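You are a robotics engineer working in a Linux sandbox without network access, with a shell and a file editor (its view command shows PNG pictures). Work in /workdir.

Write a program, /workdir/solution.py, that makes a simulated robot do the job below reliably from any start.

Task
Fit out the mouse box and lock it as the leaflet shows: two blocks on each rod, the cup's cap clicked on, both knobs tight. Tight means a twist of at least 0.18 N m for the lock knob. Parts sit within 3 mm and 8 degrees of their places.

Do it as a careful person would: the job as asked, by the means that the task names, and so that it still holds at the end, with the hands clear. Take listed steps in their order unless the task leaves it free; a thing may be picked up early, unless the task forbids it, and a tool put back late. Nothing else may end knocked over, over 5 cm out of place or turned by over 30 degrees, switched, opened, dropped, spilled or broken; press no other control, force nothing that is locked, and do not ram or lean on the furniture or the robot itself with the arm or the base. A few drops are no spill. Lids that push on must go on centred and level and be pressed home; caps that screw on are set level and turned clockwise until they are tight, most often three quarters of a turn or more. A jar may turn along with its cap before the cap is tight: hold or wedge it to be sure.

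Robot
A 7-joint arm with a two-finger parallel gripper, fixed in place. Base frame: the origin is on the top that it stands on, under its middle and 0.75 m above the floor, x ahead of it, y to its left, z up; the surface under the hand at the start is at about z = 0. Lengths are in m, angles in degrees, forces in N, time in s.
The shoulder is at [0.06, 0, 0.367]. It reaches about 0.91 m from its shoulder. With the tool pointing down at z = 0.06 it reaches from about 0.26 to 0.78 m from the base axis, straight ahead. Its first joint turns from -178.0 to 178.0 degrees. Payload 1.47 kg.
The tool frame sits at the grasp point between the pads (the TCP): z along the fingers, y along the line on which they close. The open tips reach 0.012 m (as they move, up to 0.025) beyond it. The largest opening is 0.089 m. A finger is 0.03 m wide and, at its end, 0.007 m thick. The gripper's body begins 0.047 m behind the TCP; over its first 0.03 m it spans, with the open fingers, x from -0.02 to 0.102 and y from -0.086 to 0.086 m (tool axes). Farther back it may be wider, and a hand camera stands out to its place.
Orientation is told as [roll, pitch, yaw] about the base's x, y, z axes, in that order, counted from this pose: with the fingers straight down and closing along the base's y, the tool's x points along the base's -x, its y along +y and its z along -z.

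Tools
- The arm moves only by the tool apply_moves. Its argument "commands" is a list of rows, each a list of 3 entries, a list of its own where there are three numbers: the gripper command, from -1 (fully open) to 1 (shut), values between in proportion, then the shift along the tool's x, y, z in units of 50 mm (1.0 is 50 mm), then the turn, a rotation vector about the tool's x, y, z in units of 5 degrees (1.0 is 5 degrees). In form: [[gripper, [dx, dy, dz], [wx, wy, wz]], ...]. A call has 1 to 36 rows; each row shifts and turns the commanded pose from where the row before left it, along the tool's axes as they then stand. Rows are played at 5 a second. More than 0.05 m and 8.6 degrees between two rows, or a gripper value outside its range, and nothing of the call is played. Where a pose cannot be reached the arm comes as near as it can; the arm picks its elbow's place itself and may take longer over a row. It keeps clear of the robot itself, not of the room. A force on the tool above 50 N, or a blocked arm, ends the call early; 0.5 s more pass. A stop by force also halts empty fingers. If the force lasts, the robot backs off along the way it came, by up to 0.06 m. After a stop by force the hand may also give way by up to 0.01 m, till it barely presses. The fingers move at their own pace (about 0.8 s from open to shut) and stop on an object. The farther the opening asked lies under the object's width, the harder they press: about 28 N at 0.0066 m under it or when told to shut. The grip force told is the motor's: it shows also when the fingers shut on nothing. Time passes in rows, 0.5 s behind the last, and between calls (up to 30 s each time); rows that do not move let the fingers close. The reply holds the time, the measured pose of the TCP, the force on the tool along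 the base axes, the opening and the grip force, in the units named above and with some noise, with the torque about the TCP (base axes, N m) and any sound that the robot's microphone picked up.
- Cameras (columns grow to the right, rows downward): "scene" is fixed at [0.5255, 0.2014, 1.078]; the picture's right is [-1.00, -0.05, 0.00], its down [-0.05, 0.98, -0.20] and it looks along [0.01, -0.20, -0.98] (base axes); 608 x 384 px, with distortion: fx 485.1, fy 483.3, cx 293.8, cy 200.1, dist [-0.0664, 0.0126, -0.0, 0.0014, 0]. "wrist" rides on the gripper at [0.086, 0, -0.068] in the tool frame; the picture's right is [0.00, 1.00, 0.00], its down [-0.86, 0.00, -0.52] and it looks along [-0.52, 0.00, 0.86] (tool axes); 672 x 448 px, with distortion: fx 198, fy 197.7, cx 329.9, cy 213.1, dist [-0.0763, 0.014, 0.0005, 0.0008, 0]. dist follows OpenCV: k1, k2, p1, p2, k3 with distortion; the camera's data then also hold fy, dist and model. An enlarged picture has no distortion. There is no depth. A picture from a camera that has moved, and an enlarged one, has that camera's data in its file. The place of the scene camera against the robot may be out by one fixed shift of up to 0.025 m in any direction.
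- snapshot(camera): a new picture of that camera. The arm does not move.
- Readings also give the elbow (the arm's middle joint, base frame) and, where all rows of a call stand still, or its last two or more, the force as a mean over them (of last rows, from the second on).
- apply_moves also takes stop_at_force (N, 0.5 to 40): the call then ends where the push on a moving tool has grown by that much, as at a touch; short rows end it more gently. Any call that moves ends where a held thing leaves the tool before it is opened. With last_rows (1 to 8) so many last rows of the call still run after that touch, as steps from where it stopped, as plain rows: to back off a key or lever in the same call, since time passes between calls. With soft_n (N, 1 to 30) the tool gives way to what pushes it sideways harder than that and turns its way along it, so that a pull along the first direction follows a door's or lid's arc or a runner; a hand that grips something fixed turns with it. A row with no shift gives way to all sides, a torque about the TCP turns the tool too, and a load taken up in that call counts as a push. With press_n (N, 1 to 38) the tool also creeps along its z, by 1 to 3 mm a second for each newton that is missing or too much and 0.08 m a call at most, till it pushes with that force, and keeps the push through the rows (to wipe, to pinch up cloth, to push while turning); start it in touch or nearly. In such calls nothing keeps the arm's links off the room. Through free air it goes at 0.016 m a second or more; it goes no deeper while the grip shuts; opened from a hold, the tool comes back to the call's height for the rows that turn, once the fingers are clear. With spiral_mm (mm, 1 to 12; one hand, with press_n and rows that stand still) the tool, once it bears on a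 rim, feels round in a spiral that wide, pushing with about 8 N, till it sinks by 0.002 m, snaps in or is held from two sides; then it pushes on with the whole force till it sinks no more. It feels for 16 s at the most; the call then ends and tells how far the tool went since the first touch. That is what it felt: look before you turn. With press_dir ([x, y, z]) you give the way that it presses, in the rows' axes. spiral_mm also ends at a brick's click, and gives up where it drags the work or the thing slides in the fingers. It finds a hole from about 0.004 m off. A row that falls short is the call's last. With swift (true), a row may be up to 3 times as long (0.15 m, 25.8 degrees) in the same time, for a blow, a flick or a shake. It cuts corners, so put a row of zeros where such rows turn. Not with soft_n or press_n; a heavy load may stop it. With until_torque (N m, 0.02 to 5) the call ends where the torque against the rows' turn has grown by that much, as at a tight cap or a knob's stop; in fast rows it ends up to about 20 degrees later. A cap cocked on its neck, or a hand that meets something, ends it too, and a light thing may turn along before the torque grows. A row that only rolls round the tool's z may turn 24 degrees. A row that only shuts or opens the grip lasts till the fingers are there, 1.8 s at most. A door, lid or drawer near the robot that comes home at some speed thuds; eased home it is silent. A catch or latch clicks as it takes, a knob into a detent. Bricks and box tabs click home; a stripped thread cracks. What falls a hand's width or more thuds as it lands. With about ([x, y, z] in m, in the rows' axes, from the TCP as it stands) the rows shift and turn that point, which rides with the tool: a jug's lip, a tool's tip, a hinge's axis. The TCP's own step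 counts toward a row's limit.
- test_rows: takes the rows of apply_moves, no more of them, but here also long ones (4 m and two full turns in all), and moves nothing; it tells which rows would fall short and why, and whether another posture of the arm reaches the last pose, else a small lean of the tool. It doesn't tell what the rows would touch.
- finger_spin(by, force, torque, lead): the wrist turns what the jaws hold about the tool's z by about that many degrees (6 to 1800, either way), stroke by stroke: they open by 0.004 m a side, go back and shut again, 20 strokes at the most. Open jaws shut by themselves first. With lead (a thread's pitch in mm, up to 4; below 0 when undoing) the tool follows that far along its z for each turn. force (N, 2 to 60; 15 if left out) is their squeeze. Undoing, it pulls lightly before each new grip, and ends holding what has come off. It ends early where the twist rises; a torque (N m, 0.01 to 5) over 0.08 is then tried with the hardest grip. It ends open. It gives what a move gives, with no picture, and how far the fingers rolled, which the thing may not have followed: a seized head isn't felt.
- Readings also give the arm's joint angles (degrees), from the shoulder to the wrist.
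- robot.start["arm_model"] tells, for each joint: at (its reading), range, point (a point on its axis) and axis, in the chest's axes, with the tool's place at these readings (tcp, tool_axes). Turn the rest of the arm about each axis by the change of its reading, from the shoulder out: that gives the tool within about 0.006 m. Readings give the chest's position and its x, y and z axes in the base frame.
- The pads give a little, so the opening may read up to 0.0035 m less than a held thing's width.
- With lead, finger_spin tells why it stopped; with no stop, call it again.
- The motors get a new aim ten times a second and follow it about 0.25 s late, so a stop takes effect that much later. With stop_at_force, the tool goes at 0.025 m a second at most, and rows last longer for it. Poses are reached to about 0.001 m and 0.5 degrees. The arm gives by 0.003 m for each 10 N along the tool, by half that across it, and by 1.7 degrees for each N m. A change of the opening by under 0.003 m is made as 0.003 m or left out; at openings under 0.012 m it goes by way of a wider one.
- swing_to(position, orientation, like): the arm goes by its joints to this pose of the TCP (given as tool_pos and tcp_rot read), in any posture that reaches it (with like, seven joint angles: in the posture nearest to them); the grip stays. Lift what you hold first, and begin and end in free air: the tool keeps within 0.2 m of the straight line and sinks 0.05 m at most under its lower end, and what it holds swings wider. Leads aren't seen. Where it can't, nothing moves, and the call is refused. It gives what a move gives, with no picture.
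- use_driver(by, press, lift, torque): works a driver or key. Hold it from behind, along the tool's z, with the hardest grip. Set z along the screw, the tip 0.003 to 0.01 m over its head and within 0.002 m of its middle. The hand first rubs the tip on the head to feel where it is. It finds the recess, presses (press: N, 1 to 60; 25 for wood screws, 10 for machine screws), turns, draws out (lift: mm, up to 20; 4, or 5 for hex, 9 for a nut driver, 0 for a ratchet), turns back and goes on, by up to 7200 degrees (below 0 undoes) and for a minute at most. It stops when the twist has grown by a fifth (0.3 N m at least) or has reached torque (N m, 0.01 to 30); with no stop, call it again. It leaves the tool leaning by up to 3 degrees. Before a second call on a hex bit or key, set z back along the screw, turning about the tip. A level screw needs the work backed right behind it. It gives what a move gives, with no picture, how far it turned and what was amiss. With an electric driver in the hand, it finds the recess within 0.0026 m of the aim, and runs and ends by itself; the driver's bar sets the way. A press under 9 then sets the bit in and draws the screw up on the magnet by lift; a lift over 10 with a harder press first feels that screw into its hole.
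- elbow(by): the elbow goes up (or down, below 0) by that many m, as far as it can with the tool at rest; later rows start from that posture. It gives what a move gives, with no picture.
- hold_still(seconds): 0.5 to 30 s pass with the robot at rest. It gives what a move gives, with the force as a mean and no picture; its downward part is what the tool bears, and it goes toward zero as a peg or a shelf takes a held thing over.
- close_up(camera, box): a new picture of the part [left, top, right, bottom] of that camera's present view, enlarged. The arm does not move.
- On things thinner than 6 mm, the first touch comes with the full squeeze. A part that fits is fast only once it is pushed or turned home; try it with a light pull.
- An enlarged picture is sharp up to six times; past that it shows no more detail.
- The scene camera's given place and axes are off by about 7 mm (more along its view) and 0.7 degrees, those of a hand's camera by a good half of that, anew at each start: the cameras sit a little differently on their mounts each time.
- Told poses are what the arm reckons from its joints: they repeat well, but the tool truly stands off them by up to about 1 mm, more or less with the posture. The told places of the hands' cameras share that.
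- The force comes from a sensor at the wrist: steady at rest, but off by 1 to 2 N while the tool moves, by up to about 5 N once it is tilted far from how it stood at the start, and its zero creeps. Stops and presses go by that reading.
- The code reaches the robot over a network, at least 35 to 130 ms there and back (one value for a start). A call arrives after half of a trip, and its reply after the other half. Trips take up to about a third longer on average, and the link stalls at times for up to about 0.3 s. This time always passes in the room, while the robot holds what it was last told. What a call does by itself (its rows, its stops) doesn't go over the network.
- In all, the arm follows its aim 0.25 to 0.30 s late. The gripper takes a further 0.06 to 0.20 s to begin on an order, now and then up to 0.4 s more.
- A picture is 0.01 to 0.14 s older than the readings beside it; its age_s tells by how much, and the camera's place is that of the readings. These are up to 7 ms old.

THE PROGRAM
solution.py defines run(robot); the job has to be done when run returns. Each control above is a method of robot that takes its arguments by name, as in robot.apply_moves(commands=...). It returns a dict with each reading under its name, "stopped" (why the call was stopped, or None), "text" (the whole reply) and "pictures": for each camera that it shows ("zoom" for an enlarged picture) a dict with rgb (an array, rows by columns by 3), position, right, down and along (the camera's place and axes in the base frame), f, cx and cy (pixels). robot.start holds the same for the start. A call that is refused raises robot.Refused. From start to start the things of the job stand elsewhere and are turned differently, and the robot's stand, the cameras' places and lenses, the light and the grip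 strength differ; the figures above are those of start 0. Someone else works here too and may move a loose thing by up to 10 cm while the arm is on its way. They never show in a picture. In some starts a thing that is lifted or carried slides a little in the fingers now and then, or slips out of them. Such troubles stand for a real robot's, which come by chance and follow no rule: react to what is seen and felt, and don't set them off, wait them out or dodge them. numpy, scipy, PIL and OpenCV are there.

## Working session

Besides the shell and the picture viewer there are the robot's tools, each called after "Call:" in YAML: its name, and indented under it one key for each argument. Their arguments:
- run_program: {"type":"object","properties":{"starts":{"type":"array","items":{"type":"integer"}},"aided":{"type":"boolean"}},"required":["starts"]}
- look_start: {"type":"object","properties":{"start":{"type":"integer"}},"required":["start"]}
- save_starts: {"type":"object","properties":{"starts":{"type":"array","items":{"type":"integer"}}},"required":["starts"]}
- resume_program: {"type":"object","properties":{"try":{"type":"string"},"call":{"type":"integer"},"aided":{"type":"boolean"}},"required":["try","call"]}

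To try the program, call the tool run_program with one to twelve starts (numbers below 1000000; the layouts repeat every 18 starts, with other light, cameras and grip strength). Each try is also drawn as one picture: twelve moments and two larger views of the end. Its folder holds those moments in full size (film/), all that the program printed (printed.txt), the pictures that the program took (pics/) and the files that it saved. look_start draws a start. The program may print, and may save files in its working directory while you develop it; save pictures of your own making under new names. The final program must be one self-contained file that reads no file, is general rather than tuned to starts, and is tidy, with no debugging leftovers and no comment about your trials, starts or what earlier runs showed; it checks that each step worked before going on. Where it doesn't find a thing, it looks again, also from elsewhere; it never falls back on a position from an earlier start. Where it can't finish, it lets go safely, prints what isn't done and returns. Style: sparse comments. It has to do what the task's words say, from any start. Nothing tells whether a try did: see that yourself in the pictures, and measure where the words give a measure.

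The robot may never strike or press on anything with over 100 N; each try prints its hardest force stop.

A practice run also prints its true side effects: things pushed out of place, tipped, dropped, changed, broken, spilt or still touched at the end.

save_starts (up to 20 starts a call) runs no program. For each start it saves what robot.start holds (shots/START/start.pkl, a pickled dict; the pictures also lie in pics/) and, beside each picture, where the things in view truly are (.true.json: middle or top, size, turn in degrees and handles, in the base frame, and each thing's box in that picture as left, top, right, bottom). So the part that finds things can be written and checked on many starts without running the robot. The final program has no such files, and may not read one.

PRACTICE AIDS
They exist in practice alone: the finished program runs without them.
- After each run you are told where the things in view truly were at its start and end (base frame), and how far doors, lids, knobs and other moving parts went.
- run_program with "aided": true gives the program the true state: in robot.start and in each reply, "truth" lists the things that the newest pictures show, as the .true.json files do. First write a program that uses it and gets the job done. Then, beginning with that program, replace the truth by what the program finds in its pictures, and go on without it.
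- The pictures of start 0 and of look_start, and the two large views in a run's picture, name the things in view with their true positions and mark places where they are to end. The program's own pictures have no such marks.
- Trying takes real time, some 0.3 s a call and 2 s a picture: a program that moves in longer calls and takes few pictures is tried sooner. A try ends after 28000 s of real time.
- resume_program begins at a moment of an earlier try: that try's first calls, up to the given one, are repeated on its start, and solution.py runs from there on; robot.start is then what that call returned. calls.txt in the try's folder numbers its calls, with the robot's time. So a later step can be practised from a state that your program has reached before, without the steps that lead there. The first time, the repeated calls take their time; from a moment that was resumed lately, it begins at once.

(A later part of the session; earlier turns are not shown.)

View /workdir/dev/out/a.png

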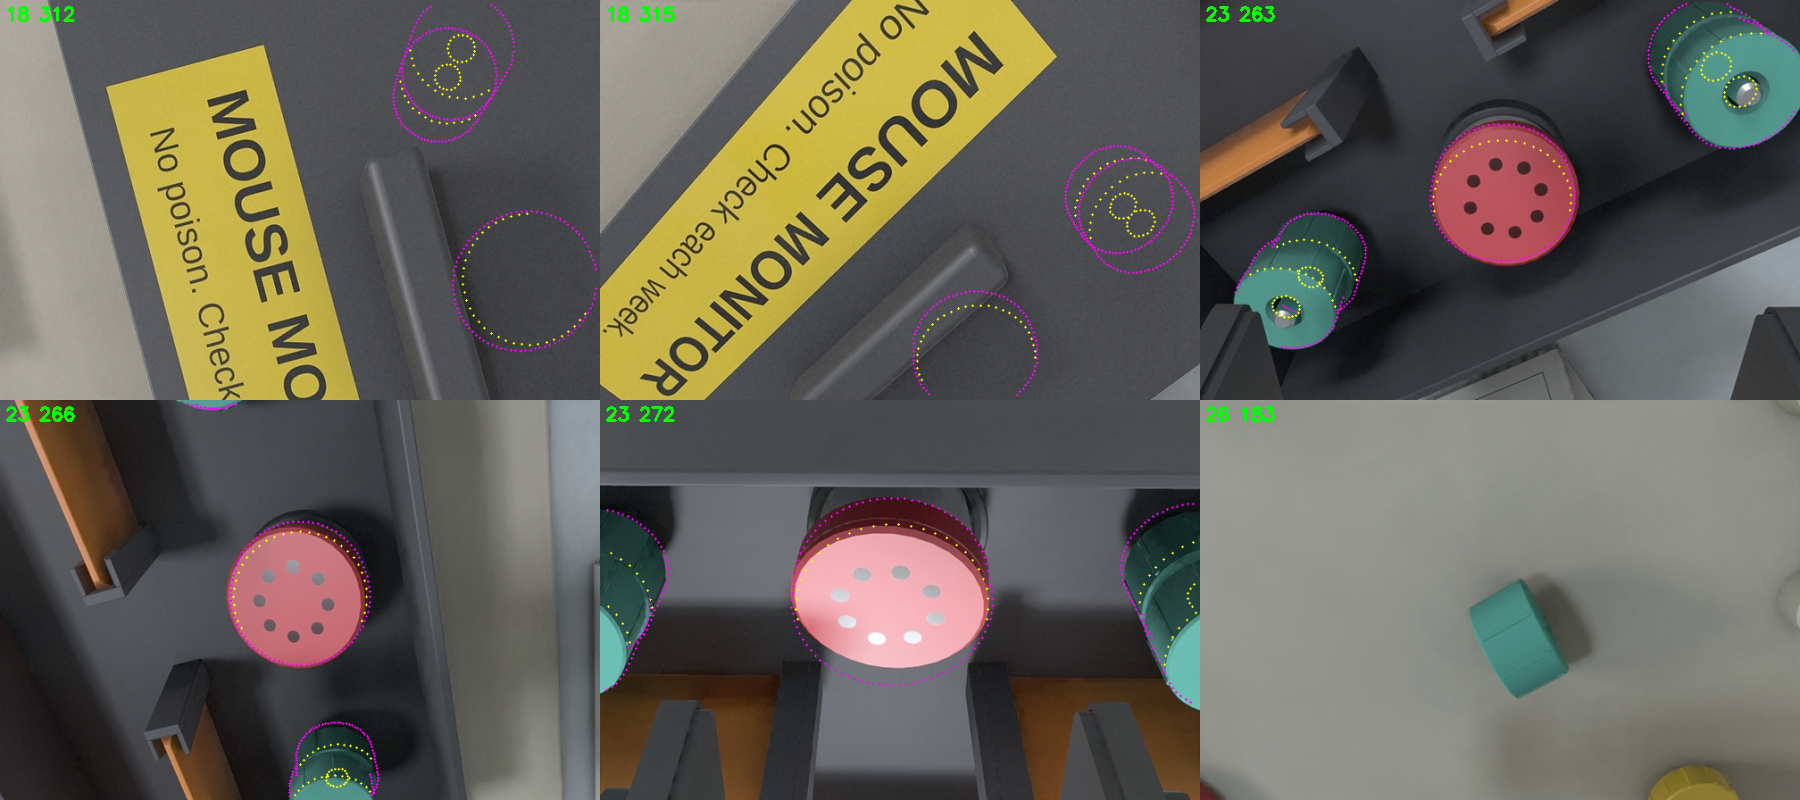

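```bash
cd /workdir; cat dev/src/40_arm* dev/src/50_plan*
```

```text
# ---------------------------------------------------------------- the arm

class Arm:
    """The robot's controls in the bench frame. Every move starts from the measured pose."""

    def __init__(self, robot):
        self.robot, self.reading = robot, robot.start
        self.base, self.mount = np.eye(4), np.eye(4)
        self.opening = FULL_GAP
        self.lens = robot.start['pictures']['wrist']
        self.camera = inverse(self.tool) @ View(self.lens, self.base).pose
        model = robot.start['arm_model']
        _, shoulder, _, elbow, _, wrist, _ = np.array(model['point'])
        z, hand = np.array(model['axis'][6]), model['tcp'] - wrist
        self.shoulder = shoulder + robot.start['chest position']
        self.upper_arm, self.forearm = np.linalg.norm([elbow - shoulder, wrist - elbow], axis=1)
        self.hand_length, self.hand_offset = abs(hand @ z), np.linalg.norm(across(hand, z))

    @property
    def tool(self):
        R = Rotation.from_euler('xyz', self.reading['tcp_rot'], degrees=True).as_matrix() @ TOOL_DOWN
        return self.base @ rigid(R, self.reading['tool_pos'])

    @property
    def gap(self):
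        return self.reading['finger_gap']

    def posture(self, at, z):
        """With the elbow up: the tool's x when the last joint is at zero, the wrist's reach, the forearm's twist, the elbow."""
        shoulder, flange = apply(self.base, self.shoulder), at - self.hand_length * z
        side = unit(np.cross(UP, flange - shoulder))
        hinge = side
        for _ in range(3):
            wrist = flange - self.hand_offset * unit(np.cross(z, hinge))
            reach, direction = np.linalg.norm(wrist - shoulder, axis=-1, keepdims=True), unit(wrist - shoulder)
            along = (self.upper_arm ** 2 - self.forearm ** 2 + reach ** 2) / (2 * reach)
            elbow = shoulder + along * direction + unit(np.cross(direction, side)) * np.sqrt((self.upper_arm ** 2 - along ** 2).clip(0))
            hinge = np.cross(unit(wrist - elbow), z)
            hinge = unit(hinge * np.sign(dot(hinge, side) + 0.1)[..., None] + 0.15 * side)
        return unit(np.cross(z, hinge)), reach[..., 0], angle(hinge, side), elbow

    def rolled(self, at, z, roll):
        """The tool's orientation for a direction of the fingers and an angle of the last joint."""
        outward, roll = self.posture(at, z)[0], np.radians(roll)
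        x = outward * np.cos(roll) + np.cross(z, outward) * np.sin(roll)
        return np.stack([x, np.cross(z, x), z], -1)

    def roll(self, at, R):
        outward = self.posture(at, R[..., 2])[0]
        return np.degrees(np.arctan2(-dot(outward, R[..., 1]), dot(outward, R[..., 0])))

    def strain(self, at, R):
        """How awkward poses are for the arm; infinite where they are out of its range."""
        roll, (_, reach, twist, _) = self.roll(at, R), self.posture(at, R[..., 2])
        slack = self.upper_arm + self.forearm - reach
        cost = ((0.21 - reach).clip(0) / 0.04) ** 2 + ((0.06 - slack).clip(0) / 0.025) ** 2
        cost += ((twist - np.clip((reach - 0.18) * 250, 0, 45)).clip(0) / 25) ** 2
        cost += ((abs(roll) - 120).clip(0) / 25) ** 2 + (roll / 400) ** 2 + abs(roll - self.reading['joint angles'][6]) / 1500
        return np.where((reach > 0.14) & (slack > 0.008) & (abs(roll) < 160), cost, np.inf)

    def route(self, start, goal, relief, points, clearance, floor, step):
        """Poses from start to goal that keep some points of the tool above the relief and the last joint in range."""
        pivot = apply(self.base, self.shoulder) * [1, 1, 0]
        ends = np.array([start, goal])
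        at, z = ends[:, :3, 3] - pivot, ends[:, :3, 2]
        rolls = self.roll(ends[:, :3, 3], ends[:, :3, :3])
        if np.allclose(start, self.tool):
            rolls[0] += 360 * round((self.reading['joint angles'][6] - rolls[0]) / 360)
        bearings = np.unwrap(np.arctan2(at[:, 1], at[:, 0]))
        count = int(max(apart(*at) / 0.008, abs(rolls[1] - rolls[0]) / 4, angle(*z) / 3)) + 2
        t = np.linspace(0, 1, count)[:, None]

        def between(a, b):
            return a + (b - a) * t

        bearing = between(*bearings)
        at = pivot + np.c_[between(*apart(at, 0)) * np.c_[np.cos(bearing), np.sin(bearing)], between(*at[:, 2])]
        R = self.rolled(at, unit(between(*z)), between(*rolls))
        swept = points @ R.transpose(0, 2, 1) + at[:, None]
        heights = at[:, 2] + np.maximum(relief.shortfall(swept, 10) + clearance, floor - swept[..., 2].min(1)).clip(0)
        heights = np.minimum(np.maximum.accumulate(heights), np.maximum.accumulate(heights[::-1])[::-1])
        at[:, 2] = (heights - 0.012 * abs(np.arange(count) - np.arange(count)[:, None])).max(1)
        corners = [start, *map(rigid, R, at), goal]
        fine = [pose for a, b in zip(corners, corners[1:]) for pose in line(a, b, step / 4, 2)]
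        poses = [start]
        for pose, following in zip(fine, fine[1:]):
            jump = inverse(poses[-1]) @ following
            if np.linalg.norm(jump[:3, 3]) > step or np.linalg.norm(turn_vector(jump[:3, :3])) > 8:
                poses.append(pose)
        return poses[1:] + [goal]

    def rows(self, poses, start):
        command = float(np.clip(1 - 2 * self.opening / FULL_GAP, -1, 1))
        steps = [inverse(a) @ b for a, b in zip([start, *poses], poses)]
        return [[command, (step[:3, 3] / 0.05).tolist(), (turn_vector(step[:3, :3]) / 5).tolist()] for step in steps]

    def reaches(self, poses):
        poses = [poses[i] for i in np.unique(np.linspace(0, len(poses) - 1, 36).astype(int))]
        try:
            return 'would fall short' not in self.robot.test_rows(commands=self.rows(poses, self.tool))
        except self.robot.Refused:
            return False

    def follow(self, poses, **options):
        """Plays the poses; returns why the arm stopped, if it did."""
        rows = self.rows(poses, self.tool)
        for i in range(0, len(rows), 36):
            self.reading = self.robot.apply_moves(commands=rows[i:i + 36], **options)
            if self.reading['stopped']:
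                return self.reading['stopped']
        return None

    def shift(self, by, step=0.02, **options):
        return self.follow(line(self.tool, moved(self.tool, by), step), **options)

    def settle(self, goal, step=0.02):
        """Goes straight to a pose nearby and trims the error that is left."""
        for _ in range(3):
            stopped = self.follow(line(self.tool, goal, step))
            error = inverse(goal) @ self.tool
            if stopped or (np.linalg.norm(error[:3, 3]) < 0.35 * MM and np.linalg.norm(turn_vector(error[:3, :3])) < 0.25):
                return stopped
        return None

    def grip(self, opening):
        self.opening = opening
        self.follow([self.tool])

    def raise_elbow(self):
        tool = self.tool
        sag = self.posture(tool[:3, 3], tool[:3, 2])[3][2] - apply(self.base, self.reading['elbow'])[2]
        if sag > 0.03:
            self.reading = self.robot.elbow(by=float(sag))

    def unwind(self):
        """Lifts the hand and brings the arm into a plain posture, with the fingers down."""
        self.shift(max(0.0, 0.25 - self.tool[2, 3]) * UP, 0.03)
        at = np.array(self.reading['tool_pos']) * [1, 1, 0]
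        bearing = float(np.degrees(np.arctan2(at[1], at[0])))
        try:
            self.reading = self.robot.swing_to(position=(unit(at) * 0.45 + 0.32 * UP).tolist(), orientation=[0, 0, bearing + 180],
                                               like=[bearing, 0, 0, 115, 0, 65, 0])
        except self.robot.Refused:
            self.raise_elbow()

    def look(self, point=None, half=None, held=None):
        """A view from the hand: all of it, or enlarged to reach so far from a point."""
        height, width = self.lens['rgb'].shape[:2]
        box = np.array([0, 0, width, height])
        if point is not None:
            v = apply(inverse(self.tool @ self.camera @ self.mount), point)
            depth = max(v[2], 0.03)
            slope = (v[:2] / depth).clip(-1.6, 1.6)
            bend = np.polyval([self.lens['dist'][1], self.lens['dist'][0], 1], slope @ slope)
            size = np.clip(half * self.lens['f'] / depth * np.sqrt(1 + slope @ slope), height / 12, height / 2) * np.array([width / height, 1])
            centre = np.clip(slope * bend * self.lens['f'] + [self.lens['cx'], self.lens['cy']], size, box[2:] - size)
            box = np.r_[centre - size, centre + size]
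        picture = self.robot.close_up(camera='wrist', box=[int(round(edge)) for edge in box])['pictures']['zoom']
        return View(picture, self.base, self.mount, self.tool, self.gap, held)


# ---------------------------------------------------------------- choosing a grip

@dataclass(eq=False)
class Grip:
    """hand is the tool's pose in the part's frame; way numbers its orientation."""
    hand: np.ndarray
    width: float
    cost: float
    way: int


@dataclass
class Stand:
    """The hand at a part: what it costs, the tool's pose and the fingers' opening."""
    cost: float
    tool: np.ndarray = None
    opening: float = None


def pad_inset(x, back):
    """How far inside a pad's edge a point lies, by its distance from the middle and behind the tip."""
    side, tip = 0.015 - abs(x), np.minimum(back, 0.036 - back)
    corner = 0.004 - np.hypot((0.004 - side).clip(0), (0.004 - back).clip(0))
    return np.where((side < 0.004) & (back < 0.004), corner, np.minimum(side, tip))


@functools.cache
def grips_of(kind):
    """All fair grips on a kind of part, and their orientations."""
    grips, ways = [], []
    for pinch in kind.pinches:
        half, low, high = pinch.patch
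        large = min(2 * half, high - low) > 0.015
        patch = grid(span(-half, half, (3 if half > 0.01 else 1) * MM), [0], span(low, high, (3 if large else 1) * MM))
        tip = tip_reach(pinch.width)
        for pitch in pinch.pitches:
            R = turn(pitch * EY) @ TOOL_DOWN
            x, _, z = (patch @ R).T
            first, step = np.ceil((x.max() + 0.012) / 0.002), 4 if half > 0.02 else 1
            offsets = grid(0.002 * step * np.arange(-(first // step), first // step + 1) + round(x.mean(), 3),
                           z.min() + np.arange(2, min(np.ptp(z) / MM + 12, 36), 2 if large else 1) * MM)
            sideways, back = x - offsets[:, :1], offsets[:, 1:] - z
            inset = pad_inset(sideways, back)
            on = inset > 0.3 * MM
            length = np.hypot(*(np.where(on, v, -1).max(1) - np.where(on, v, 1).min(1) for v in (sideways, back)))
            middle = (sideways * on).sum(1) / np.maximum(on.sum(1), 1)
            costs = (0.4 * abs(back.max(1) - pinch.bite) / pinch.bite + 3 * (1 - length / 0.007).clip(0)
                     + 3 * (1 - inset.max(1) / 0.005).clip(0) + 30 * abs(middle) + 30 * abs(offsets[:, 0]))
            places = np.c_[offsets[:, 0], np.zeros(len(offsets)), offsets[:, 1] - tip] @ R.T
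            lowest = places[:, 2] + tip * R[2, 2] - 0.015 * abs(R[2, 0])
            fair = (on.sum(1) > 2) & (inset.max(1) > 1.2 * MM) & (lowest > pinch.lowest)
            grips += [Grip(rigid(pinch.frame) @ rigid(R, at), pinch.width, cost, len(ways)) for at, cost in zip(places[fair], costs[fair])]
            ways.append(pinch.frame @ R)
    return grips, np.array(ways)


@functools.cache
def swept_points(width, opening):
    """The open hand with the closed fingertips: a few points at the tips, and all."""
    closed = hand_points(width)
    tips = closed[closed[:, 2] > tip_reach(width) - 0.005]
    return tips[::3], np.vstack([tips, hand_points(opening)])


def way_out(tool):
    """The steepest direction in which a part passes between the open fingers."""
    return unit(across(UP, tool[..., :3, 1]))


def crowding(tools, points, relief):
    """How tight it is for the hand at each pose; infinite where it does not fit."""
    swept = points @ tools[:, :3, :3].transpose(0, 2, 1) + tools[:, None, :3, 3]
    if abs(tools[:, 2, 1]).max() > 0.1:
        swept = np.hstack([swept, swept[:, ::3] + 0.02 * way_out(tools)[:, None]])
    room = -relief.shortfall(swept, 1)
    cost = np.where(room > 0.3 * MM, 0.6 * (1 - room / (2.5 * MM)).clip(0), np.inf)
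    fits = np.isfinite(cost)
    for margin, penalty in ((2, 1.0), (4, 0.6), (7, 0.2)):
        cost[fits] += penalty * (relief.shortfall(swept[fits], margin) > -0.3 * MM)
    return cost


class Approach:
    """The hand's ways of standing at one pose of a part."""

    def __init__(self, arm, kind, pose, relief, ways, any_heading=False):
        headings = turn(np.outer(range(0, 360, 15 if any_heading else 360), UP))
        turns = (headings[:, None] @ pose[:3, :3] @ kind.symmetries).reshape(-1, 3, 3)
        self.poses, self.relief = np.array([rigid(R, pose[:3, 3]) for R in turns]), relief
        R = turns @ ways[:, None]
        lean, skew = angle(R[..., 2], -UP), abs(90 - angle(R[..., 1], UP))
        costs = (lean / 32) ** 2 + (skew / 15) ** 2 + arm.strain(pose[:3, 3] - 0.025 * R[..., 2], R)
        self.costs = np.where((lean < 68) & (skew < 50), costs, np.inf)
        self.least = self.costs.min(1)
        self.eye, self.known = arm.camera[:, 3], {}

    def stand(self, grip):
        if grip not in self.known:
            self.known[grip] = self.find_stand(grip)
        return self.known[grip]

    def find_stand(self, grip):
        costs, best = self.costs[grip.way], Stand(np.inf)
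        order = np.argsort(costs)[:min(48, np.isfinite(costs).sum())]
        tools, costs = self.poses[order] @ grip.hand, costs[order]
        for slack, penalty in ((0.012, 0), (0.0055, 1)):
            opening = float(np.clip(grip.width + slack, 0.0125, FULL_GAP))
            tips, points = swept_points(grip.width, opening)
            left = np.flatnonzero(costs + penalty < best.cost)
            for some in (tips, points[::9]):
                left = left[np.isfinite(crowding(tools[left], some, self.relief))] if len(left) else left
            for group in np.array_split(left, len(left) // 6 + 1):
                if len(group) and costs[group[0]] + penalty < best.cost:
                    total = costs[group] + penalty + crowding(tools[group], points, self.relief)
                    total += 0.5 * self.relief.hides(self.poses[order[group], :3, 3], tools[group, :3] @ self.eye)
                    if total.min() < best.cost:
                        best = Stand(total.min(), tools[group[total.argmin()]], opening)
        return best

    def rule_out(self, tool, ways):
        """Drops the orientations near one that the arm cannot take."""
        R = self.poses[:, :3, :3] @ ways[:, None]
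        self.costs[(R * tool[:3, :3]).sum((-1, -2)) > 1 + 2 * np.cos(np.radians(16))] = np.inf
        self.least, self.known = self.costs.min(1), {}


def best_grip(grips, start, goal, limit):
    """The cheapest grip under a limit that suits both ends of a carry: its cost, and the grip or None."""
    bounds = np.array([grip.cost + start.least[grip.way] + goal.least[grip.way] for grip in grips])
    best = None
    for i in np.argsort(bounds):
        if bounds[i] > limit - 0.05:
            break
        cost = grips[i].cost + start.stand(grips[i]).cost
        if cost + goal.least[grips[i].way] < limit and cost + goal.stand(grips[i]).cost < limit:
            limit, best = cost + goal.stand(grips[i]).cost, grips[i]
    return limit, best
```

```bash
cd /workdir; head -c 29000 dev/src/60_job*
```

```text
# ---------------------------------------------------------------- the job

TILES = np.array([(x, y, 0.01) for x, ys in zip((0.29, 0.1, -0.1, -0.29), itertools.cycle([(-0.03, 0.14), (0.14, -0.03)])) for y in ys])
SIGHT = turn(-16 * EY) @ UP  # the line of sight, in the tool frame, that the open fingers leave most room around
HOVER = 0.022
TIGHT = 0.25  # N m


@dataclass
class Plan:
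    cost: float
    part: Body
    grip: Grip
    seat: Seat
    start: Approach
    goal: Approach

    @property
    def pick(self):
        return self.start.stand(self.grip)


def overlap(a, b):
    return apart(a.at, b.at) < 0.3 * (min(a.kind.size[:2]) + min(b.kind.size[:2])) + 0.003 and abs(a.at[2] - b.at[2]) < 0.01


def resting_in(body, kind):
    """A body of another kind on the same foot: a holder's part, or a part's holder."""
    return Body(kind, moved(body.pose, (kind.size[2] - body.kind.size[2]) / 2 * UP))


class Job:
    def __init__(self, robot):
        self.robot, self.arm = robot, Arm(robot)
        self.box, self.bare = Body(BOX, np.eye(4)), None
        self.parts, self.fixtures = [], []
        self.held, self.in_hand, self.width = None, None, 0.0
        self.driven, self.checked = set(), False

    # ---- what is known

    def seats(self):
        return [replace(seat, pose=self.box.pose @ seat.pose) for seat in leaflet()]

    def sitter(self, seat):
        return next((part for part in self.parts if part is not self.held and seat.holds(part)), None)

    def loose(self, kind):
        seats = self.seats()
        return [part for part in self.parts if part.kind is kind and not any(seat.holds(part) for seat in seats)]

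    def on_box(self, body):
        x, y, z = apply(inverse(self.box.pose), body.at)
        return abs(x) < 0.13 and abs(y) < 0.07 and z > 0.028

    def anchor(self, body):
        """What a body moves with: the box, or the bench."""
        return self.box if self.on_box(body) else Body(BOX, np.eye(4))

    def relief(self, *without):
        bodies = [self.box, *self.fixtures, *self.parts]
        return self.bare.plus([body.cloud for body in bodies if body not in without and body is not self.held])

    def holders(self, kind):
        """Seats in the empty holders for a kind of part."""
        holder = {ROD: ROD_HOLDER, BAFFLE: BAFFLE_HOLDER}.get(kind)
        return [Seat(kind, resting_in(body, kind).pose, holder.size[2], holder)
                for body in self.fixtures if body.kind is holder and all(apart(part.at, body.at) > 0.015 or part is self.held for part in self.parts)]

    def free_spot(self, relief):
        """The roomiest place on the board that the arm reaches with ease."""
        spots = slab(*(BOARD + np.array([1, -1, 1, -1]) * 0.035), BOARD_TOP, 0.01)
        room = cv2.distanceTransform((relief.heights < BOARD_TOP + MM).astype(np.uint8), cv2.DIST_L2, 5).ravel()[relief.cells(spots)] * MM
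        radius = apart(spots, self.arm.base[:3, 3])
        return spots[np.argmax(room.clip(0, 0.08) - 0.5 * (abs(radius - 0.5) - 0.13).clip(0) - 0.02 * apart(spots, self.box.at))]

    # ---- moving and looking

    def route(self, goal, start=None, in_hand=None):
        """The way to a pose: high with an empty hand, low and slow with a load."""
        start = self.arm.tool if start is None else start
        if in_hand is None:
            return self.arm.route(start, goal, self.relief(), hand_points(FULL_GAP)[::4], 0.025, 0.075, 0.04)
        cloud = in_hand.cloud
        points = np.vstack([hand_points(0.04)[::4], in_hand.hull, cloud[::len(cloud) // 400]])
        return self.arm.route(start, goal, self.relief(), points, 0.016, 0.025, 0.02)

    def go(self, goal):
        for again in (False, True):
            stopped = self.arm.follow(self.route(goal, in_hand=self.in_hand))
            self.check_hold()
            error = inverse(goal) @ self.arm.tool
            if not stopped and np.linalg.norm(error[:3, 3]) < 0.005 and np.linalg.norm(turn_vector(error[:3, :3])) < 3:
                return self.arm.raise_elbow()
            if again or self.held:
                raise Trouble(f'the arm fell short: {stopped}')
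            self.arm.unwind()

    def view(self, point, distance, half, direction=-UP):
        """Takes the empty hand to where the camera sees a point from about a direction, and looks."""
        arm, relief = self.arm, self.relief()
        angles = grid(span(-40, 40, 8), span(-24, 24, 8), range(0, 360, 15))
        R = Rotation.from_euler('yxz', angles, degrees=True).as_matrix() @ TOOL_DOWN
        at = point - R @ (distance * SIGHT + arm.camera[:3, 3])
        costs = (angle(R @ SIGHT, direction) / 10) ** 2 + (angle(R[..., 2], -UP) / 40) ** 2 + (angles[:, 1] / 20) ** 2 + arm.strain(at, R)
        arm.opening = FULL_GAP
        for _ in range(8):
            i = costs.argmin()
            goal = rigid(R[i], at[i])
            goal = moved(goal, max(0, relief.shortfall(apply(goal, hand_points(FULL_GAP)), 10) + 0.012) * UP)
            if arm.reaches(self.route(goal)):
                self.go(goal)
                return arm.look(point, half)
            costs[(R * R[i]).sum((1, 2)) > 2.8] = np.inf
        raise Trouble('no viewpoint is in reach')

    def stand_over(self, point, gap, without):
        """The best upright pose with the fingertips at a point."""
        tools = np.array([rigid(turn(yaw * UP) @ TOOL_DOWN, point + tip_reach(gap) * UP) for yaw in range(0, 360, 10)])
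        costs = self.arm.strain(tools[:, :3, 3], tools[:, :3, :3]) + crowding(tools, hand_points(gap), self.relief(*without)).clip(0, 5)
        return tools[costs.argmin()]

    # ---- finding things

    def find_box(self):
        arm = self.arm
        level = Relief(np.zeros(Relief.SHAPE, np.float32))
        arm.shift(max(0.0, 0.36 - arm.tool[2, 3]) * UP, 0.04)
        height, width = self.robot.start['pictures']['scene']['rgb'].shape[:2]
        guess = spot_box(View(self.robot.close_up(camera='scene', box=[0, 0, width, height])['pictures']['zoom'], arm.base))
        targets = ([] if guess is None else [guess[:3, 3]]) + [turn(bearing * UP) @ EX * 0.55 for bearing in (0, 35, -35, 70, -70)]
        for target in targets:
            arm.base = np.eye(4)
            at = unit(target) * np.clip(apart(target, 0) - 0.09, 0.35, 0.6) + 0.35 * UP
            arm.follow(arm.route(arm.tool, rigid(arm.rolled(at, -UP, 0), at), level, hand_points(FULL_GAP)[::20], 0, 0.32, 0.04))
            arm.raise_elbow()
            rough = spot_box(arm.look())
            if rough is not None and self.survey_box(rough):
                return
        raise Trouble('the box was not found')

    def survey_box(self, rough):
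        """Looks at the box from all round, which also calibrates the camera, and lays the bench frame under it."""
        arm, views = self.arm, []
        arm.base, arm.mount[:], self.box.pose = inverse(rough), np.eye(4), np.eye(4)
        self.bare = Relief.bare(arm.base)
        for roll, lean in ((0, 0), (90, 0), (90, 30), (0, 30), (-90, 30), (-90, 0)):
            at = (0.175 if lean else 0.16) * UP
            self.go(rigid(arm.rolled(at, -UP, roll) @ turn(lean * EY), at))
            views.append(arm.look(0.07 * UP, 0.095 if roll else 0.13))
        if calibrate(self.box, views, self.bare, arm.mount) < 0.6:
            return False
        bench = rigid(turn(turn_vector(self.box.pose[:3, :3]) * UP), self.box.at)
        arm.base, self.box.pose = inverse(bench) @ arm.base, inverse(bench) @ self.box.pose
        self.bare = Relief.bare(arm.base)
        self.fixtures = [Body(STUD, self.box.pose @ rigid(at=(s * STUD_X, 0, STUD_TOP - STUD.size[2] / 2))) for s in (1, -1)]
        return True

    def track_box(self, view):
        """Measures the box in a view, which cancels the arm's own error there; what is on the box moves with it."""
        box, relief = Body(BOX, self.box.pose), self.relief()
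        if fit(box, [view], relief, (1.5, 1.5, 0.7), (0.1, 0.1, 0.3), (2, 1, 0.6)) < 0.55:
            box.pose = self.box.pose
            slide_to_edges(box, [view], relief, (12, 12, 0), 1.5, (-3, 0, 3))
            if fit(box, [view], relief, (1.5, 1.5, 0.7), (0.1, 0.1, 1), (2, 1, 0.6)) < 0.65:
                return False
        self.move_box(box.pose)
        return True

    def move_box(self, pose):
        change = pose @ inverse(self.box.pose)
        for body in [body for body in self.parts + self.fixtures if self.on_box(body) and body is not self.held] + [self.box]:
            body.pose = change @ body.pose

    def survey(self):
        """Finds the parts that stand on the board, and the holders."""
        views = [self.view(centre, 0.3, 0.14) for centre in TILES]
        for kind, count in ((LID, 1), (BAFFLE, 2), (BLOCK, 4), (CAP, 1), (KNOB, 2), (CUP, 1), (ROD_HOLDER, 2)):
            leads, doubts, relief = [], [], self.relief()

            def free(at):
                alone = relief.under(at, int(0.4 * min(kind.size[:2]) / MM) + 5 * (not kind.colour)) < BOARD_TOP + MM
                return alone & (bool(kind.colour) | (relief.under(at) > 0))

            for centre, view in zip(TILES, views):
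                search = Search(kind, [view], relief, self.parts + self.fixtures)
                R, at = search.standing(centre, 0.15)
                found = search.best(R[free(at)], at[free(at)], True, count + 1)
                leads += [(quality + search.merit(body), quality, body) for quality, body in found if quality > 0.35 and free(body.at)]
            for _, quality, body in sorted(leads, key=lambda lead: -lead[0]):
                if count and len(doubts) < 6 and not any(overlap(body, other) for other in self.parts + self.fixtures + doubts):
                    if kind.colour and quality > 0.65 or self.verify(body):
                        self.note(body)
                        count -= 1
                    else:
                        doubts.append(body)

    def verify(self, body):
        """Takes a close, slanting look at something that seemed to be there."""
        half = body.kind.size.max() / 2 + 0.03
        view = self.view(body.top, max(0.18, 2 * half), half, self.slant(body.at, 0, 15))
        if body.kind is ROD_HOLDER:
            return self.refit(body, view, 3) > 0.45 and self.refit(resting_in(body, ROD), view, 0) > 0.6
        return self.refit(body, view, 3) > 0.55

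    def slant(self, point, heading, lean):
        """A line of sight that leans from the vertical; at heading 0 it runs toward the robot."""
        toward_base = np.degrees(np.arctan2(*(self.arm.base[1::-1, 3] - point[1::-1])))
        return turn((toward_base + heading) * UP) @ turn(-lean * EY) @ -UP

    def note(self, body):
        if body.kind is ROD_HOLDER:
            self.fixtures.append(body)
            self.parts.append(resting_in(body, ROD))
        else:
            self.parts.append(body)
        if body.kind is BAFFLE:
            self.fixtures.append(resting_in(body, BAFFLE_HOLDER))

    def inspect(self, kind, point, radius):
        """Looks for a part near a point from three sides; returns it, or None."""
        half = radius + kind.size.max() / 2
        views = [self.view(point, max(0.19, 2 * half), half, self.slant(point, heading, 17)) for heading in (-60, 180, 60)]
        seats = [seat for seat in self.seats() + self.holders(kind)
                 if seat.kind is kind and apart(seat.at, point) < half and not self.sitter(seat)]
        search = Search(kind, views, self.relief(), self.parts)
        found = search.best(*search.fallen(point, radius, seats), False, 10)
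        return found[0][1] if found and found[0][0] > 0.55 else None

    def hunt(self, kind, near):
        """Looks for a part that is not where it was: close by first, then all over the board."""
        near = np.r_[near[:2], min(self.relief().under(near, 5), FLOOR) + 0.01]
        for centre in [near, *sorted(TILES, key=lambda tile: apart(tile, near))]:
            view = self.view(centre, 0.3, 0.15)
            search = Search(kind, [view], self.relief(), self.parts)
            found = search.best(*search.standing(centre, 0.16), True, 3) if kind not in (ROD, BAFFLE) else []
            body = found[0][1] if found and found[0][0] > 0.75 else None
            if body is None:
                found = search.best(*search.fallen(centre, 0.14, []), False, 8)
                leads = [(body.at, 0.03) for quality, body in found[:2] if quality > 0.4] + [(near, 0.06)] * (centre is near)
                body = next(filter(None, (self.inspect(kind, *lead) for lead in leads)), None)
            if body is not None:
                self.parts.append(body)
                return

    def refit(self, part, view, reach):
        """Corrects a resting part's pose from a view; returns how well it matches."""
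        relief = self.relief(part)
        slide_to_edges(part, [view], relief, (reach, reach, 0), 1.2, (-3, 0, 3) if not part.kind.round else (0,))
        sway = {ROD: 1.0, BAFFLE: 0.2}.get(part.kind, 0.1)
        return fit(part, [view], relief, *(((3, 3, 0.1), (sway, sway, 2)) if part.tilt < 3 else ((1, 1, 0.15), 1)))

    # ---- planning a carry

    def plan(self, part, seat):
        """The cheapest carry to the seat, or else to a place where the part can be gripped anew."""
        relief, (grips, ways) = self.relief(part), grips_of(part.kind)
        start = Approach(self.arm, part.kind, part.pose, relief, ways)
        stops = [(detour, stop) for detour, stop in self.stops(part.kind, relief)
                 if apart(stop.at, part.at) > 0.03 or angle(stop.pose[:3, 2], part.axis) > 10]
        best = Plan(20, part, None, None, start, None)
        for detour, stop in [(0, seat)] * (seat is not None) + stops:
            if detour < best.cost:
                goal = Approach(self.arm, part.kind, stop.pose, relief, ways, stop.any_heading)
                cost, grip = best_grip(grips, start, goal, best.cost - detour)
                if grip:
                    best = Plan(cost + detour, part, grip, stop, start, goal)
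        return best

    def stops(self, kind, relief):
        """Places off the box where a part can rest, each with the cost of the detour."""
        stops, spot = [(3, holder) for holder in self.holders(kind)], self.free_spot(relief)
        if kind not in (ROD, BAFFLE):
            stops.append((3, Seat(kind, rigid(at=spot + kind.size[2] / 2 * UP), any_heading=not kind.round)))
        if kind is not LID:
            stops.append((7, Seat(kind, rigid(turn(90 * EX), spot + kind.size[1] / 2 * UP), any_heading=True)))
        return stops

    def reachable(self, plan):
        """Has the arm test a plan, and changes the plan till it passes."""
        grips, ways = grips_of(plan.part.kind)
        for _ in range(8):
            if plan.grip is None:
                break
            pick, place = plan.pick.tool, plan.goal.stand(plan.grip).tool
            there = self.route(pick)
            if self.arm.reaches(there + self.route(place, pick, Body(plan.part.kind, inverse(plan.grip.hand)))):
                return plan
            if self.arm.reaches(there):
                plan.goal.rule_out(place, ways)
            else:
                plan.start.rule_out(pick, ways)
            plan.grip = best_grip(grips, plan.start, plan.goal, 20)[1]
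        self.lose(plan.part, 'cannot be gripped')

    # ---- handling

    def check_hold(self):
        if self.held and (self.arm.gap < self.width - 0.0036 or 'left the tool' in (self.arm.reading['stopped'] or '')):
            part, self.held, self.in_hand = self.held, None, None
            self.parts.remove(part)
            raise Lost(f'the {part.kind.name} slipped out', part.kind, self.arm.tool[:3, 3])

    def lose(self, part, why):
        self.parts.remove(part)
        raise Lost(f'the {part.kind.name} {why}', part.kind, part.at)

    def fetch(self, part, seat):
        """Picks a part up; returns the plan that its grip was chosen for."""
        arm, kind = self.arm, part.kind
        plan = self.reachable(self.plan(part, seat))
        for _ in range(3):
            pick, before = plan.pick, part.pose
            arm.opening = max(pick.opening, 0.04)
            self.go(moved(pick.tool, (0.09 if kind is LID else 0.05) * UP))
            if self.refit(part, arm.look(part.at, kind.size.max() / 2 + 0.02), 7) < 0.5:
                self.lose(part, 'is not where it was')
            plan = self.reachable(self.plan(part, seat))
            if np.linalg.norm(part.at - before[:3, 3]) < 0.008 and angle(plan.pick.tool[:3, 2], pick.tool[:3, 2]) < 20:
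                break
        pick, width = plan.pick, plan.grip.width
        above = moved(pick.tool, 0.02 * way_out(pick.tool))
        arm.opening = pick.opening
        hover = moved(above, 0.025 * UP)
        if np.linalg.norm(turn_vector(hover[:3, :3].T @ arm.tool[:3, :3])) > 12:
            self.go(hover)
        arm.settle(hover)
        arm.follow(line(hover, above, 0.005) + line(above, pick.tool, 0.003), stop_at_force=8)
        short = arm.tool[2, 3] - pick.tool[2, 3]
        if short < 0.003:
            if arm.reading['stopped']:
                arm.shift(0.0012 * UP)
            arm.grip(0)
            self.held, self.width = part, width
            self.in_hand = Body(kind, inverse(arm.tool) @ part.pose)
            if -0.0036 < arm.gap - width < 0.002 and (self.look_in_hand(arm.look(part.at, kind.size.max() / 2 + 0.02, part), True) or 1) > 0.25:
                arm.shift(0.016 * (part.axis if kind in (ROD, BAFFLE) and part.tilt < 35 else UP), 0.005)
                self.check_hold()
                return plan
            self.held, self.in_hand = None, None
            arm.grip(pick.opening)
        arm.follow(line(arm.tool, above, 0.01) + [hover])
        self.lose(part, 'was not between the fingers')

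    def look_in_hand(self, view, just_closed):
        """Measures the held part: it shifts as the fingers close, and may slide or swing later."""
        part, relief, axes, up = self.held, self.relief(), view.tool[:3, :3], way_out(view.tool)
        part.pose, sideways = view.tool @ self.in_hand.pose, np.cross(axes[:, 1], up)
        if len(contours(part, view, relief)[0]) < 30:
            return None
        if just_closed:
            trials = [(0, 0, 0, (1.5, 1.5, 0.1), (0.5, 1, 1.5))]
        else:
            trials = [(0, 0, 0, (0.15, 0.3, 0.15), 0.2)] + [(0.12, slide, 0, (0.4, 0.4, 2), (0.8, 1.5, 0.8)) for slide in (0, 4, 8, 12, 16)]
        results = []
        for doubt, slide, _, shift, tilt in trials:
            view.held = Body(part.kind, moved(part.pose, -slide * MM * up))
            quality = fit(view.held, [view], relief, np.c_[sideways, axes[:, 1], up] * shift, axes * tilt, (2, 1, 0.5))
            results.append((quality - doubt - 0.002 * slide, view.held.pose))
        (quality, pose), view.held = max(results, key=lambda result: result[0]), part
        if quality > 0.35:
            part.pose, self.in_hand.pose = pose, inverse(view.tool) @ pose
        return quality

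    def deliver(self, plan):
        """Carries the held part to the plan's seat, sets it in and lets go."""
        arm, part, seat = self.arm, self.held, plan.seat
        place = plan.goal.stand(plan.grip)
        lie = max(plan.goal.poses, key=lambda pose: (pose * (place.tool @ self.in_hand.pose))[:3, :3].sum())
        anchor = self.anchor(seat)
        lie = inverse(anchor.pose) @ lie

        def goal():
            return anchor.pose @ lie @ inverse(self.in_hand.pose)

        self.go(moved(goal(), (seat.entry + HOVER) * UP))
        for _ in range(3):
            view = arm.look(apply(arm.tool, self.in_hand.at) - 0.01 * UP, part.kind.size.max() / 2 + 0.035, part)
            self.look_in_hand(view, False)
            if anchor is self.box and part.kind not in (LID, KNOB):
                self.track_box(view)
            mouth = self.mouth(seat, view, apply(goal(), self.in_hand.at))
            if self.set_down(seat, moved(goal(), mouth * (seat.guide is not ROD)), mouth * (seat.guide is ROD)):
                break
            arm.shift(max(0.0, goal()[2, 3] + seat.entry + HOVER - arm.tool[2, 3]) * UP, 0.01)
            self.check_hold()
        else:
            raise Trouble(f'the {part.kind.name} does not go in')
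        self.let_go(place.opening)
        pose = anchor.pose @ lie
        self.confirm(part, moved(pose, np.clip(part.at[2] - pose[2, 3], seat.proud / 2, seat.proud) * UP))

    def mouth(self, seat, view, centre):
        """How far the top of the seat's guide lies off the seat's middle."""
        guide = next((body for body in self.parts + self.fixtures if body.kind is seat.guide and apart(body.at, centre) < 0.01), None)
        if guide is None:
            return np.zeros(3)
        if guide.kind in (STUD, CUP, ROD_HOLDER):
            trial = Body(guide.kind, guide.pose)
            if fit(trial, [view], self.relief(guide), (1.5, 1.5, 0.3), 0.1, (2, 1, 0.6)) > 0.5:
                guide.pose = trial.pose
        return (guide.top - centre) * [1, 1, 0]

    def set_down(self, seat, goal, offset):
        """Lowers the held part by feel, entering with an offset; tells whether it went in."""
        arm, force = self.arm, 5 if seat.kind is ROD else 7
        above, entry, engaged = (moved(goal, offset + (seat.entry + height) * UP) for height in (0.016, 0.003, -0.004))
        deepest = moved(goal, -0.005 * UP)
        arm.settle(above, 0.01)
        self.check_hold()
        arm.follow(line(above, entry, 0.004) + line(entry, engaged, 0.002) + line(engaged, deepest, 0.003), stop_at_force=force)
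        allowed = max(seat.proud + 0.003, 0.35 * seat.entry) if seat.entry else 0.03
        gained, searched = 1.0, False
        for _ in range(7):
            self.check_hold()
            height = arm.tool[2, 3] - goal[2, 3]
            if height <= allowed or searched and gained < 0.7 * MM:
                break
            if gained < 0.7 * MM:
                arm.follow([arm.tool] * 3, press_n=force + 3, spiral_mm=4, press_dir=(-arm.tool[2, :3]).tolist())
                searched = True
            else:
                arm.shift(-(height + 0.005) * UP, 0.002, stop_at_force=force)
            gained = height - (arm.tool[2, 3] - goal[2, 3])
        return arm.tool[2, 3] - goal[2, 3] <= allowed

    def let_go(self, opening):
        arm = self.arm
        self.held.pose = arm.tool @ self.in_hand.pose
        self.held, self.in_hand = None, None
        arm.grip(opening)
        clear = moved(arm.tool, 0.02 * way_out(arm.tool))
        arm.follow(line(arm.tool, clear, 0.01) + line(clear, moved(clear, 0.035 * UP), 0.02))

    def confirm(self, part, pose):
        """Checks by sight that a part sits in a pose."""
        arm, kind, at = self.arm, part.kind, pose[:3, 3]
        half, anchor = kind.size.max() / 2 + 0.035, self.anchor(part)
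        part.pose, pose = pose, inverse(anchor.pose) @ pose
        if arm.tool[2, 3] > 0.125:
            arm.grip(FULL_GAP)
        normal = part.pose[:3, 1] * np.sign(part.pose[:3, 1] @ (self.box.at + 0.2 * EY - at))
        for direction in (-UP - 0.45 * normal, 0.45 * normal - UP) if kind is BAFFLE else (None, self.slant(at, 0, 15)):
            view = arm.look(at, half) if direction is None else self.view(at, max(0.18, 2 * half), half, direction)
            if anchor is self.box and kind not in (LID, KNOB):
                self.track_box(view)
            part.pose = anchor.pose @ pose
            if self.refit(part, view, 2) > 0.55 and apart(part.at, apply(anchor.pose, pose[:3, 3])) < 0.003:
                return
        self.lose(part, 'is not where it was put')

    def fill(self, seat):
        loose = self.loose(seat.kind)
        if not loose:
            raise Lost(f'no {seat.kind.name} is in sight', seat.kind, seat.at)
        part = min(loose, key=lambda part: self.plan(part, seat).cost - 30 * self.on_box(part) + apart(part.at, seat.at))
        self.deliver(self.fetch(part, seat))

    def press(self, part, seat, forces):
        """Sets the closed fingertips on a part with each of some forces; tells whether it clicked, and notes its height."""
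        arm, heard = self.arm, False
        below = [other for other in self.parts if apart(other.at, part.at) < 0.01]
        tool = self.stand_over(np.r_[part.at[:2], seat.at[2] + part.kind.size[2] / 2], 0, below)
        self.go(moved(tool, 0.04 * UP))
        arm.grip(0)
        arm.settle(moved(tool, (seat.proud + 0.006) * UP))
        for force in forces:
            arm.shift(tool[:3, 3] - (0.004 + 0.0004 * force) * UP - arm.tool[:3, 3], 0.002 if force > 5 else 0.001, stop_at_force=force)
            heard |= 'snap' in arm.reading['text'] or 'click' in arm.reading['text']
            proud = arm.tool[2, 3] - tool[2, 3]
            arm.shift(0.006 * UP)
        arm.shift(0.05 * UP)
        part.pose = moved(part.pose, (seat.at[2] + proud - part.at[2]) * UP)
        return heard

    def click_on(self, cap, seat):
        heard = self.press(cap, seat, (30, 3))
        self.confirm(cap, cap.pose)
        if not heard and cap.at[2] - seat.at[2] > 0.0005:
            raise Trouble('the cap did not click on')

    def tighten(self, knob, seat):
        arm = self.arm
        tool = self.stand_over(knob.top - 0.01 * UP, KNOB.size[0], [knob])
        arm.opening = KNOB.size[0] + 0.012
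        self.go(moved(tool, 0.03 * UP))
        arm.settle(moved(tool, 0.02 * UP))
        arm.shift(-0.02 * UP, 0.004, stop_at_force=8)
        for _ in range(5):
            arm.reading = self.robot.finger_spin(by=1080, force=15, torque=TIGHT, lead=1.0)
            if arm.reading['stopped']:
                break
        tight = 'twist' in (arm.reading['stopped'] or '')
        arm.grip(KNOB.size[0] + 0.012)
        arm.shift(0.03 * UP)
        self.press(knob, seat, (3,))
        if not tight or knob.at[2] - seat.at[2] > 0.002:
            self.confirm(knob, knob.pose)
            raise Trouble('the knob is not tight')

    def check_inside(self):
        """A last look at what the lid will hide."""
        view = self.view(apply(self.box.pose, 0.06 * UP), 0.2, 0.09)
        self.track_box(view)
        for part in [part for part in self.parts if self.on_box(part) and part.kind in (BAFFLE, BLOCK, CAP)]:
            covered = any(other.kind is BLOCK and apart(other.at, part.at) < 0.01 and other.at[2] > part.at[2] for other in self.parts)
            if not covered and self.refit(Body(part.kind, part.pose), view, 2) < 0.5:
                self.confirm(part, part.pose)
        self.checked = True

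    def open_seats(self):
        return [seat for seat in self.seats() if not self.sitter(seat) or seat.proud and self.sitter(seat) not in self.driven]

    def step(self, seat):
        part = self.sitter(seat)
        if part:
            (self.click_on if part.kind is CAP else self.tighten)(part, seat)
            self.driven.add(part)
        elif seat.kind is LID and not self.checked:
            self.check_inside()
        else:
            self.fill(seat)

    def put_down(self):
        """Sets whatever the hand holds in a holder or on a free spot, or failing that on what lies below."""
        part, relief = self.held, self.relief()
        grip = Grip(inverse(self.in_hand.pose), self.width, 0.0, 0)
        goals = [(detour, stop, Approach(self.arm, part.kind, stop.pose, relief, grip.hand[None, :3, :3], stop.any_heading))
                 for detour, stop in self.stops(part.kind, relief)]
        detour, stop, goal = min(goals, key=lambda goal: goal[0] + goal[2].stand(grip).cost)
        try:
            if goal.stand(grip).tool is not None:
                return self.deliver(Plan(detour, part, grip, stop, None, goal))
            self.go(moved(self.arm.tool, (stop.at - apply(self.arm.tool, self.in_hand.at)) * [1, 1, 0]))
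        except Lost:
            raise
        except Trouble as trouble:
            print(trouble)
        self.arm.shift(-self.arm.tool[2, 3] * UP, 0.004, stop_at_force=5)
        self.check_hold()
        self.let_go(min(self.width + 0.012, FULL_GAP))
        self.lose(part, 'was put down')

    def recover(self, trouble):
        """Empties the hand and finds what has been lost."""
        for _ in range(3):
            print(trouble)
            try:
                if self.held:
                    self.put_down()
                elif isinstance(trouble, Lost):
                    self.hunt(trouble.kind, trouble.near)
                return
            except Trouble as another:
                trouble = another if isinstance(another, Lost) or not isinstance(trouble, Lost) else trouble

    def work(self):
        self.find_box()
        self.survey()
        troubles = 0
        for _ in range(80):
            if not self.open_seats() or troubles > 14:
                break
            try:
                self.step(self.open_seats()[0])
            except Trouble as trouble:
                troubles += 1
                self.recover(trouble)


def run(robot):
    job = Job(robot)
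    try:
        j
```

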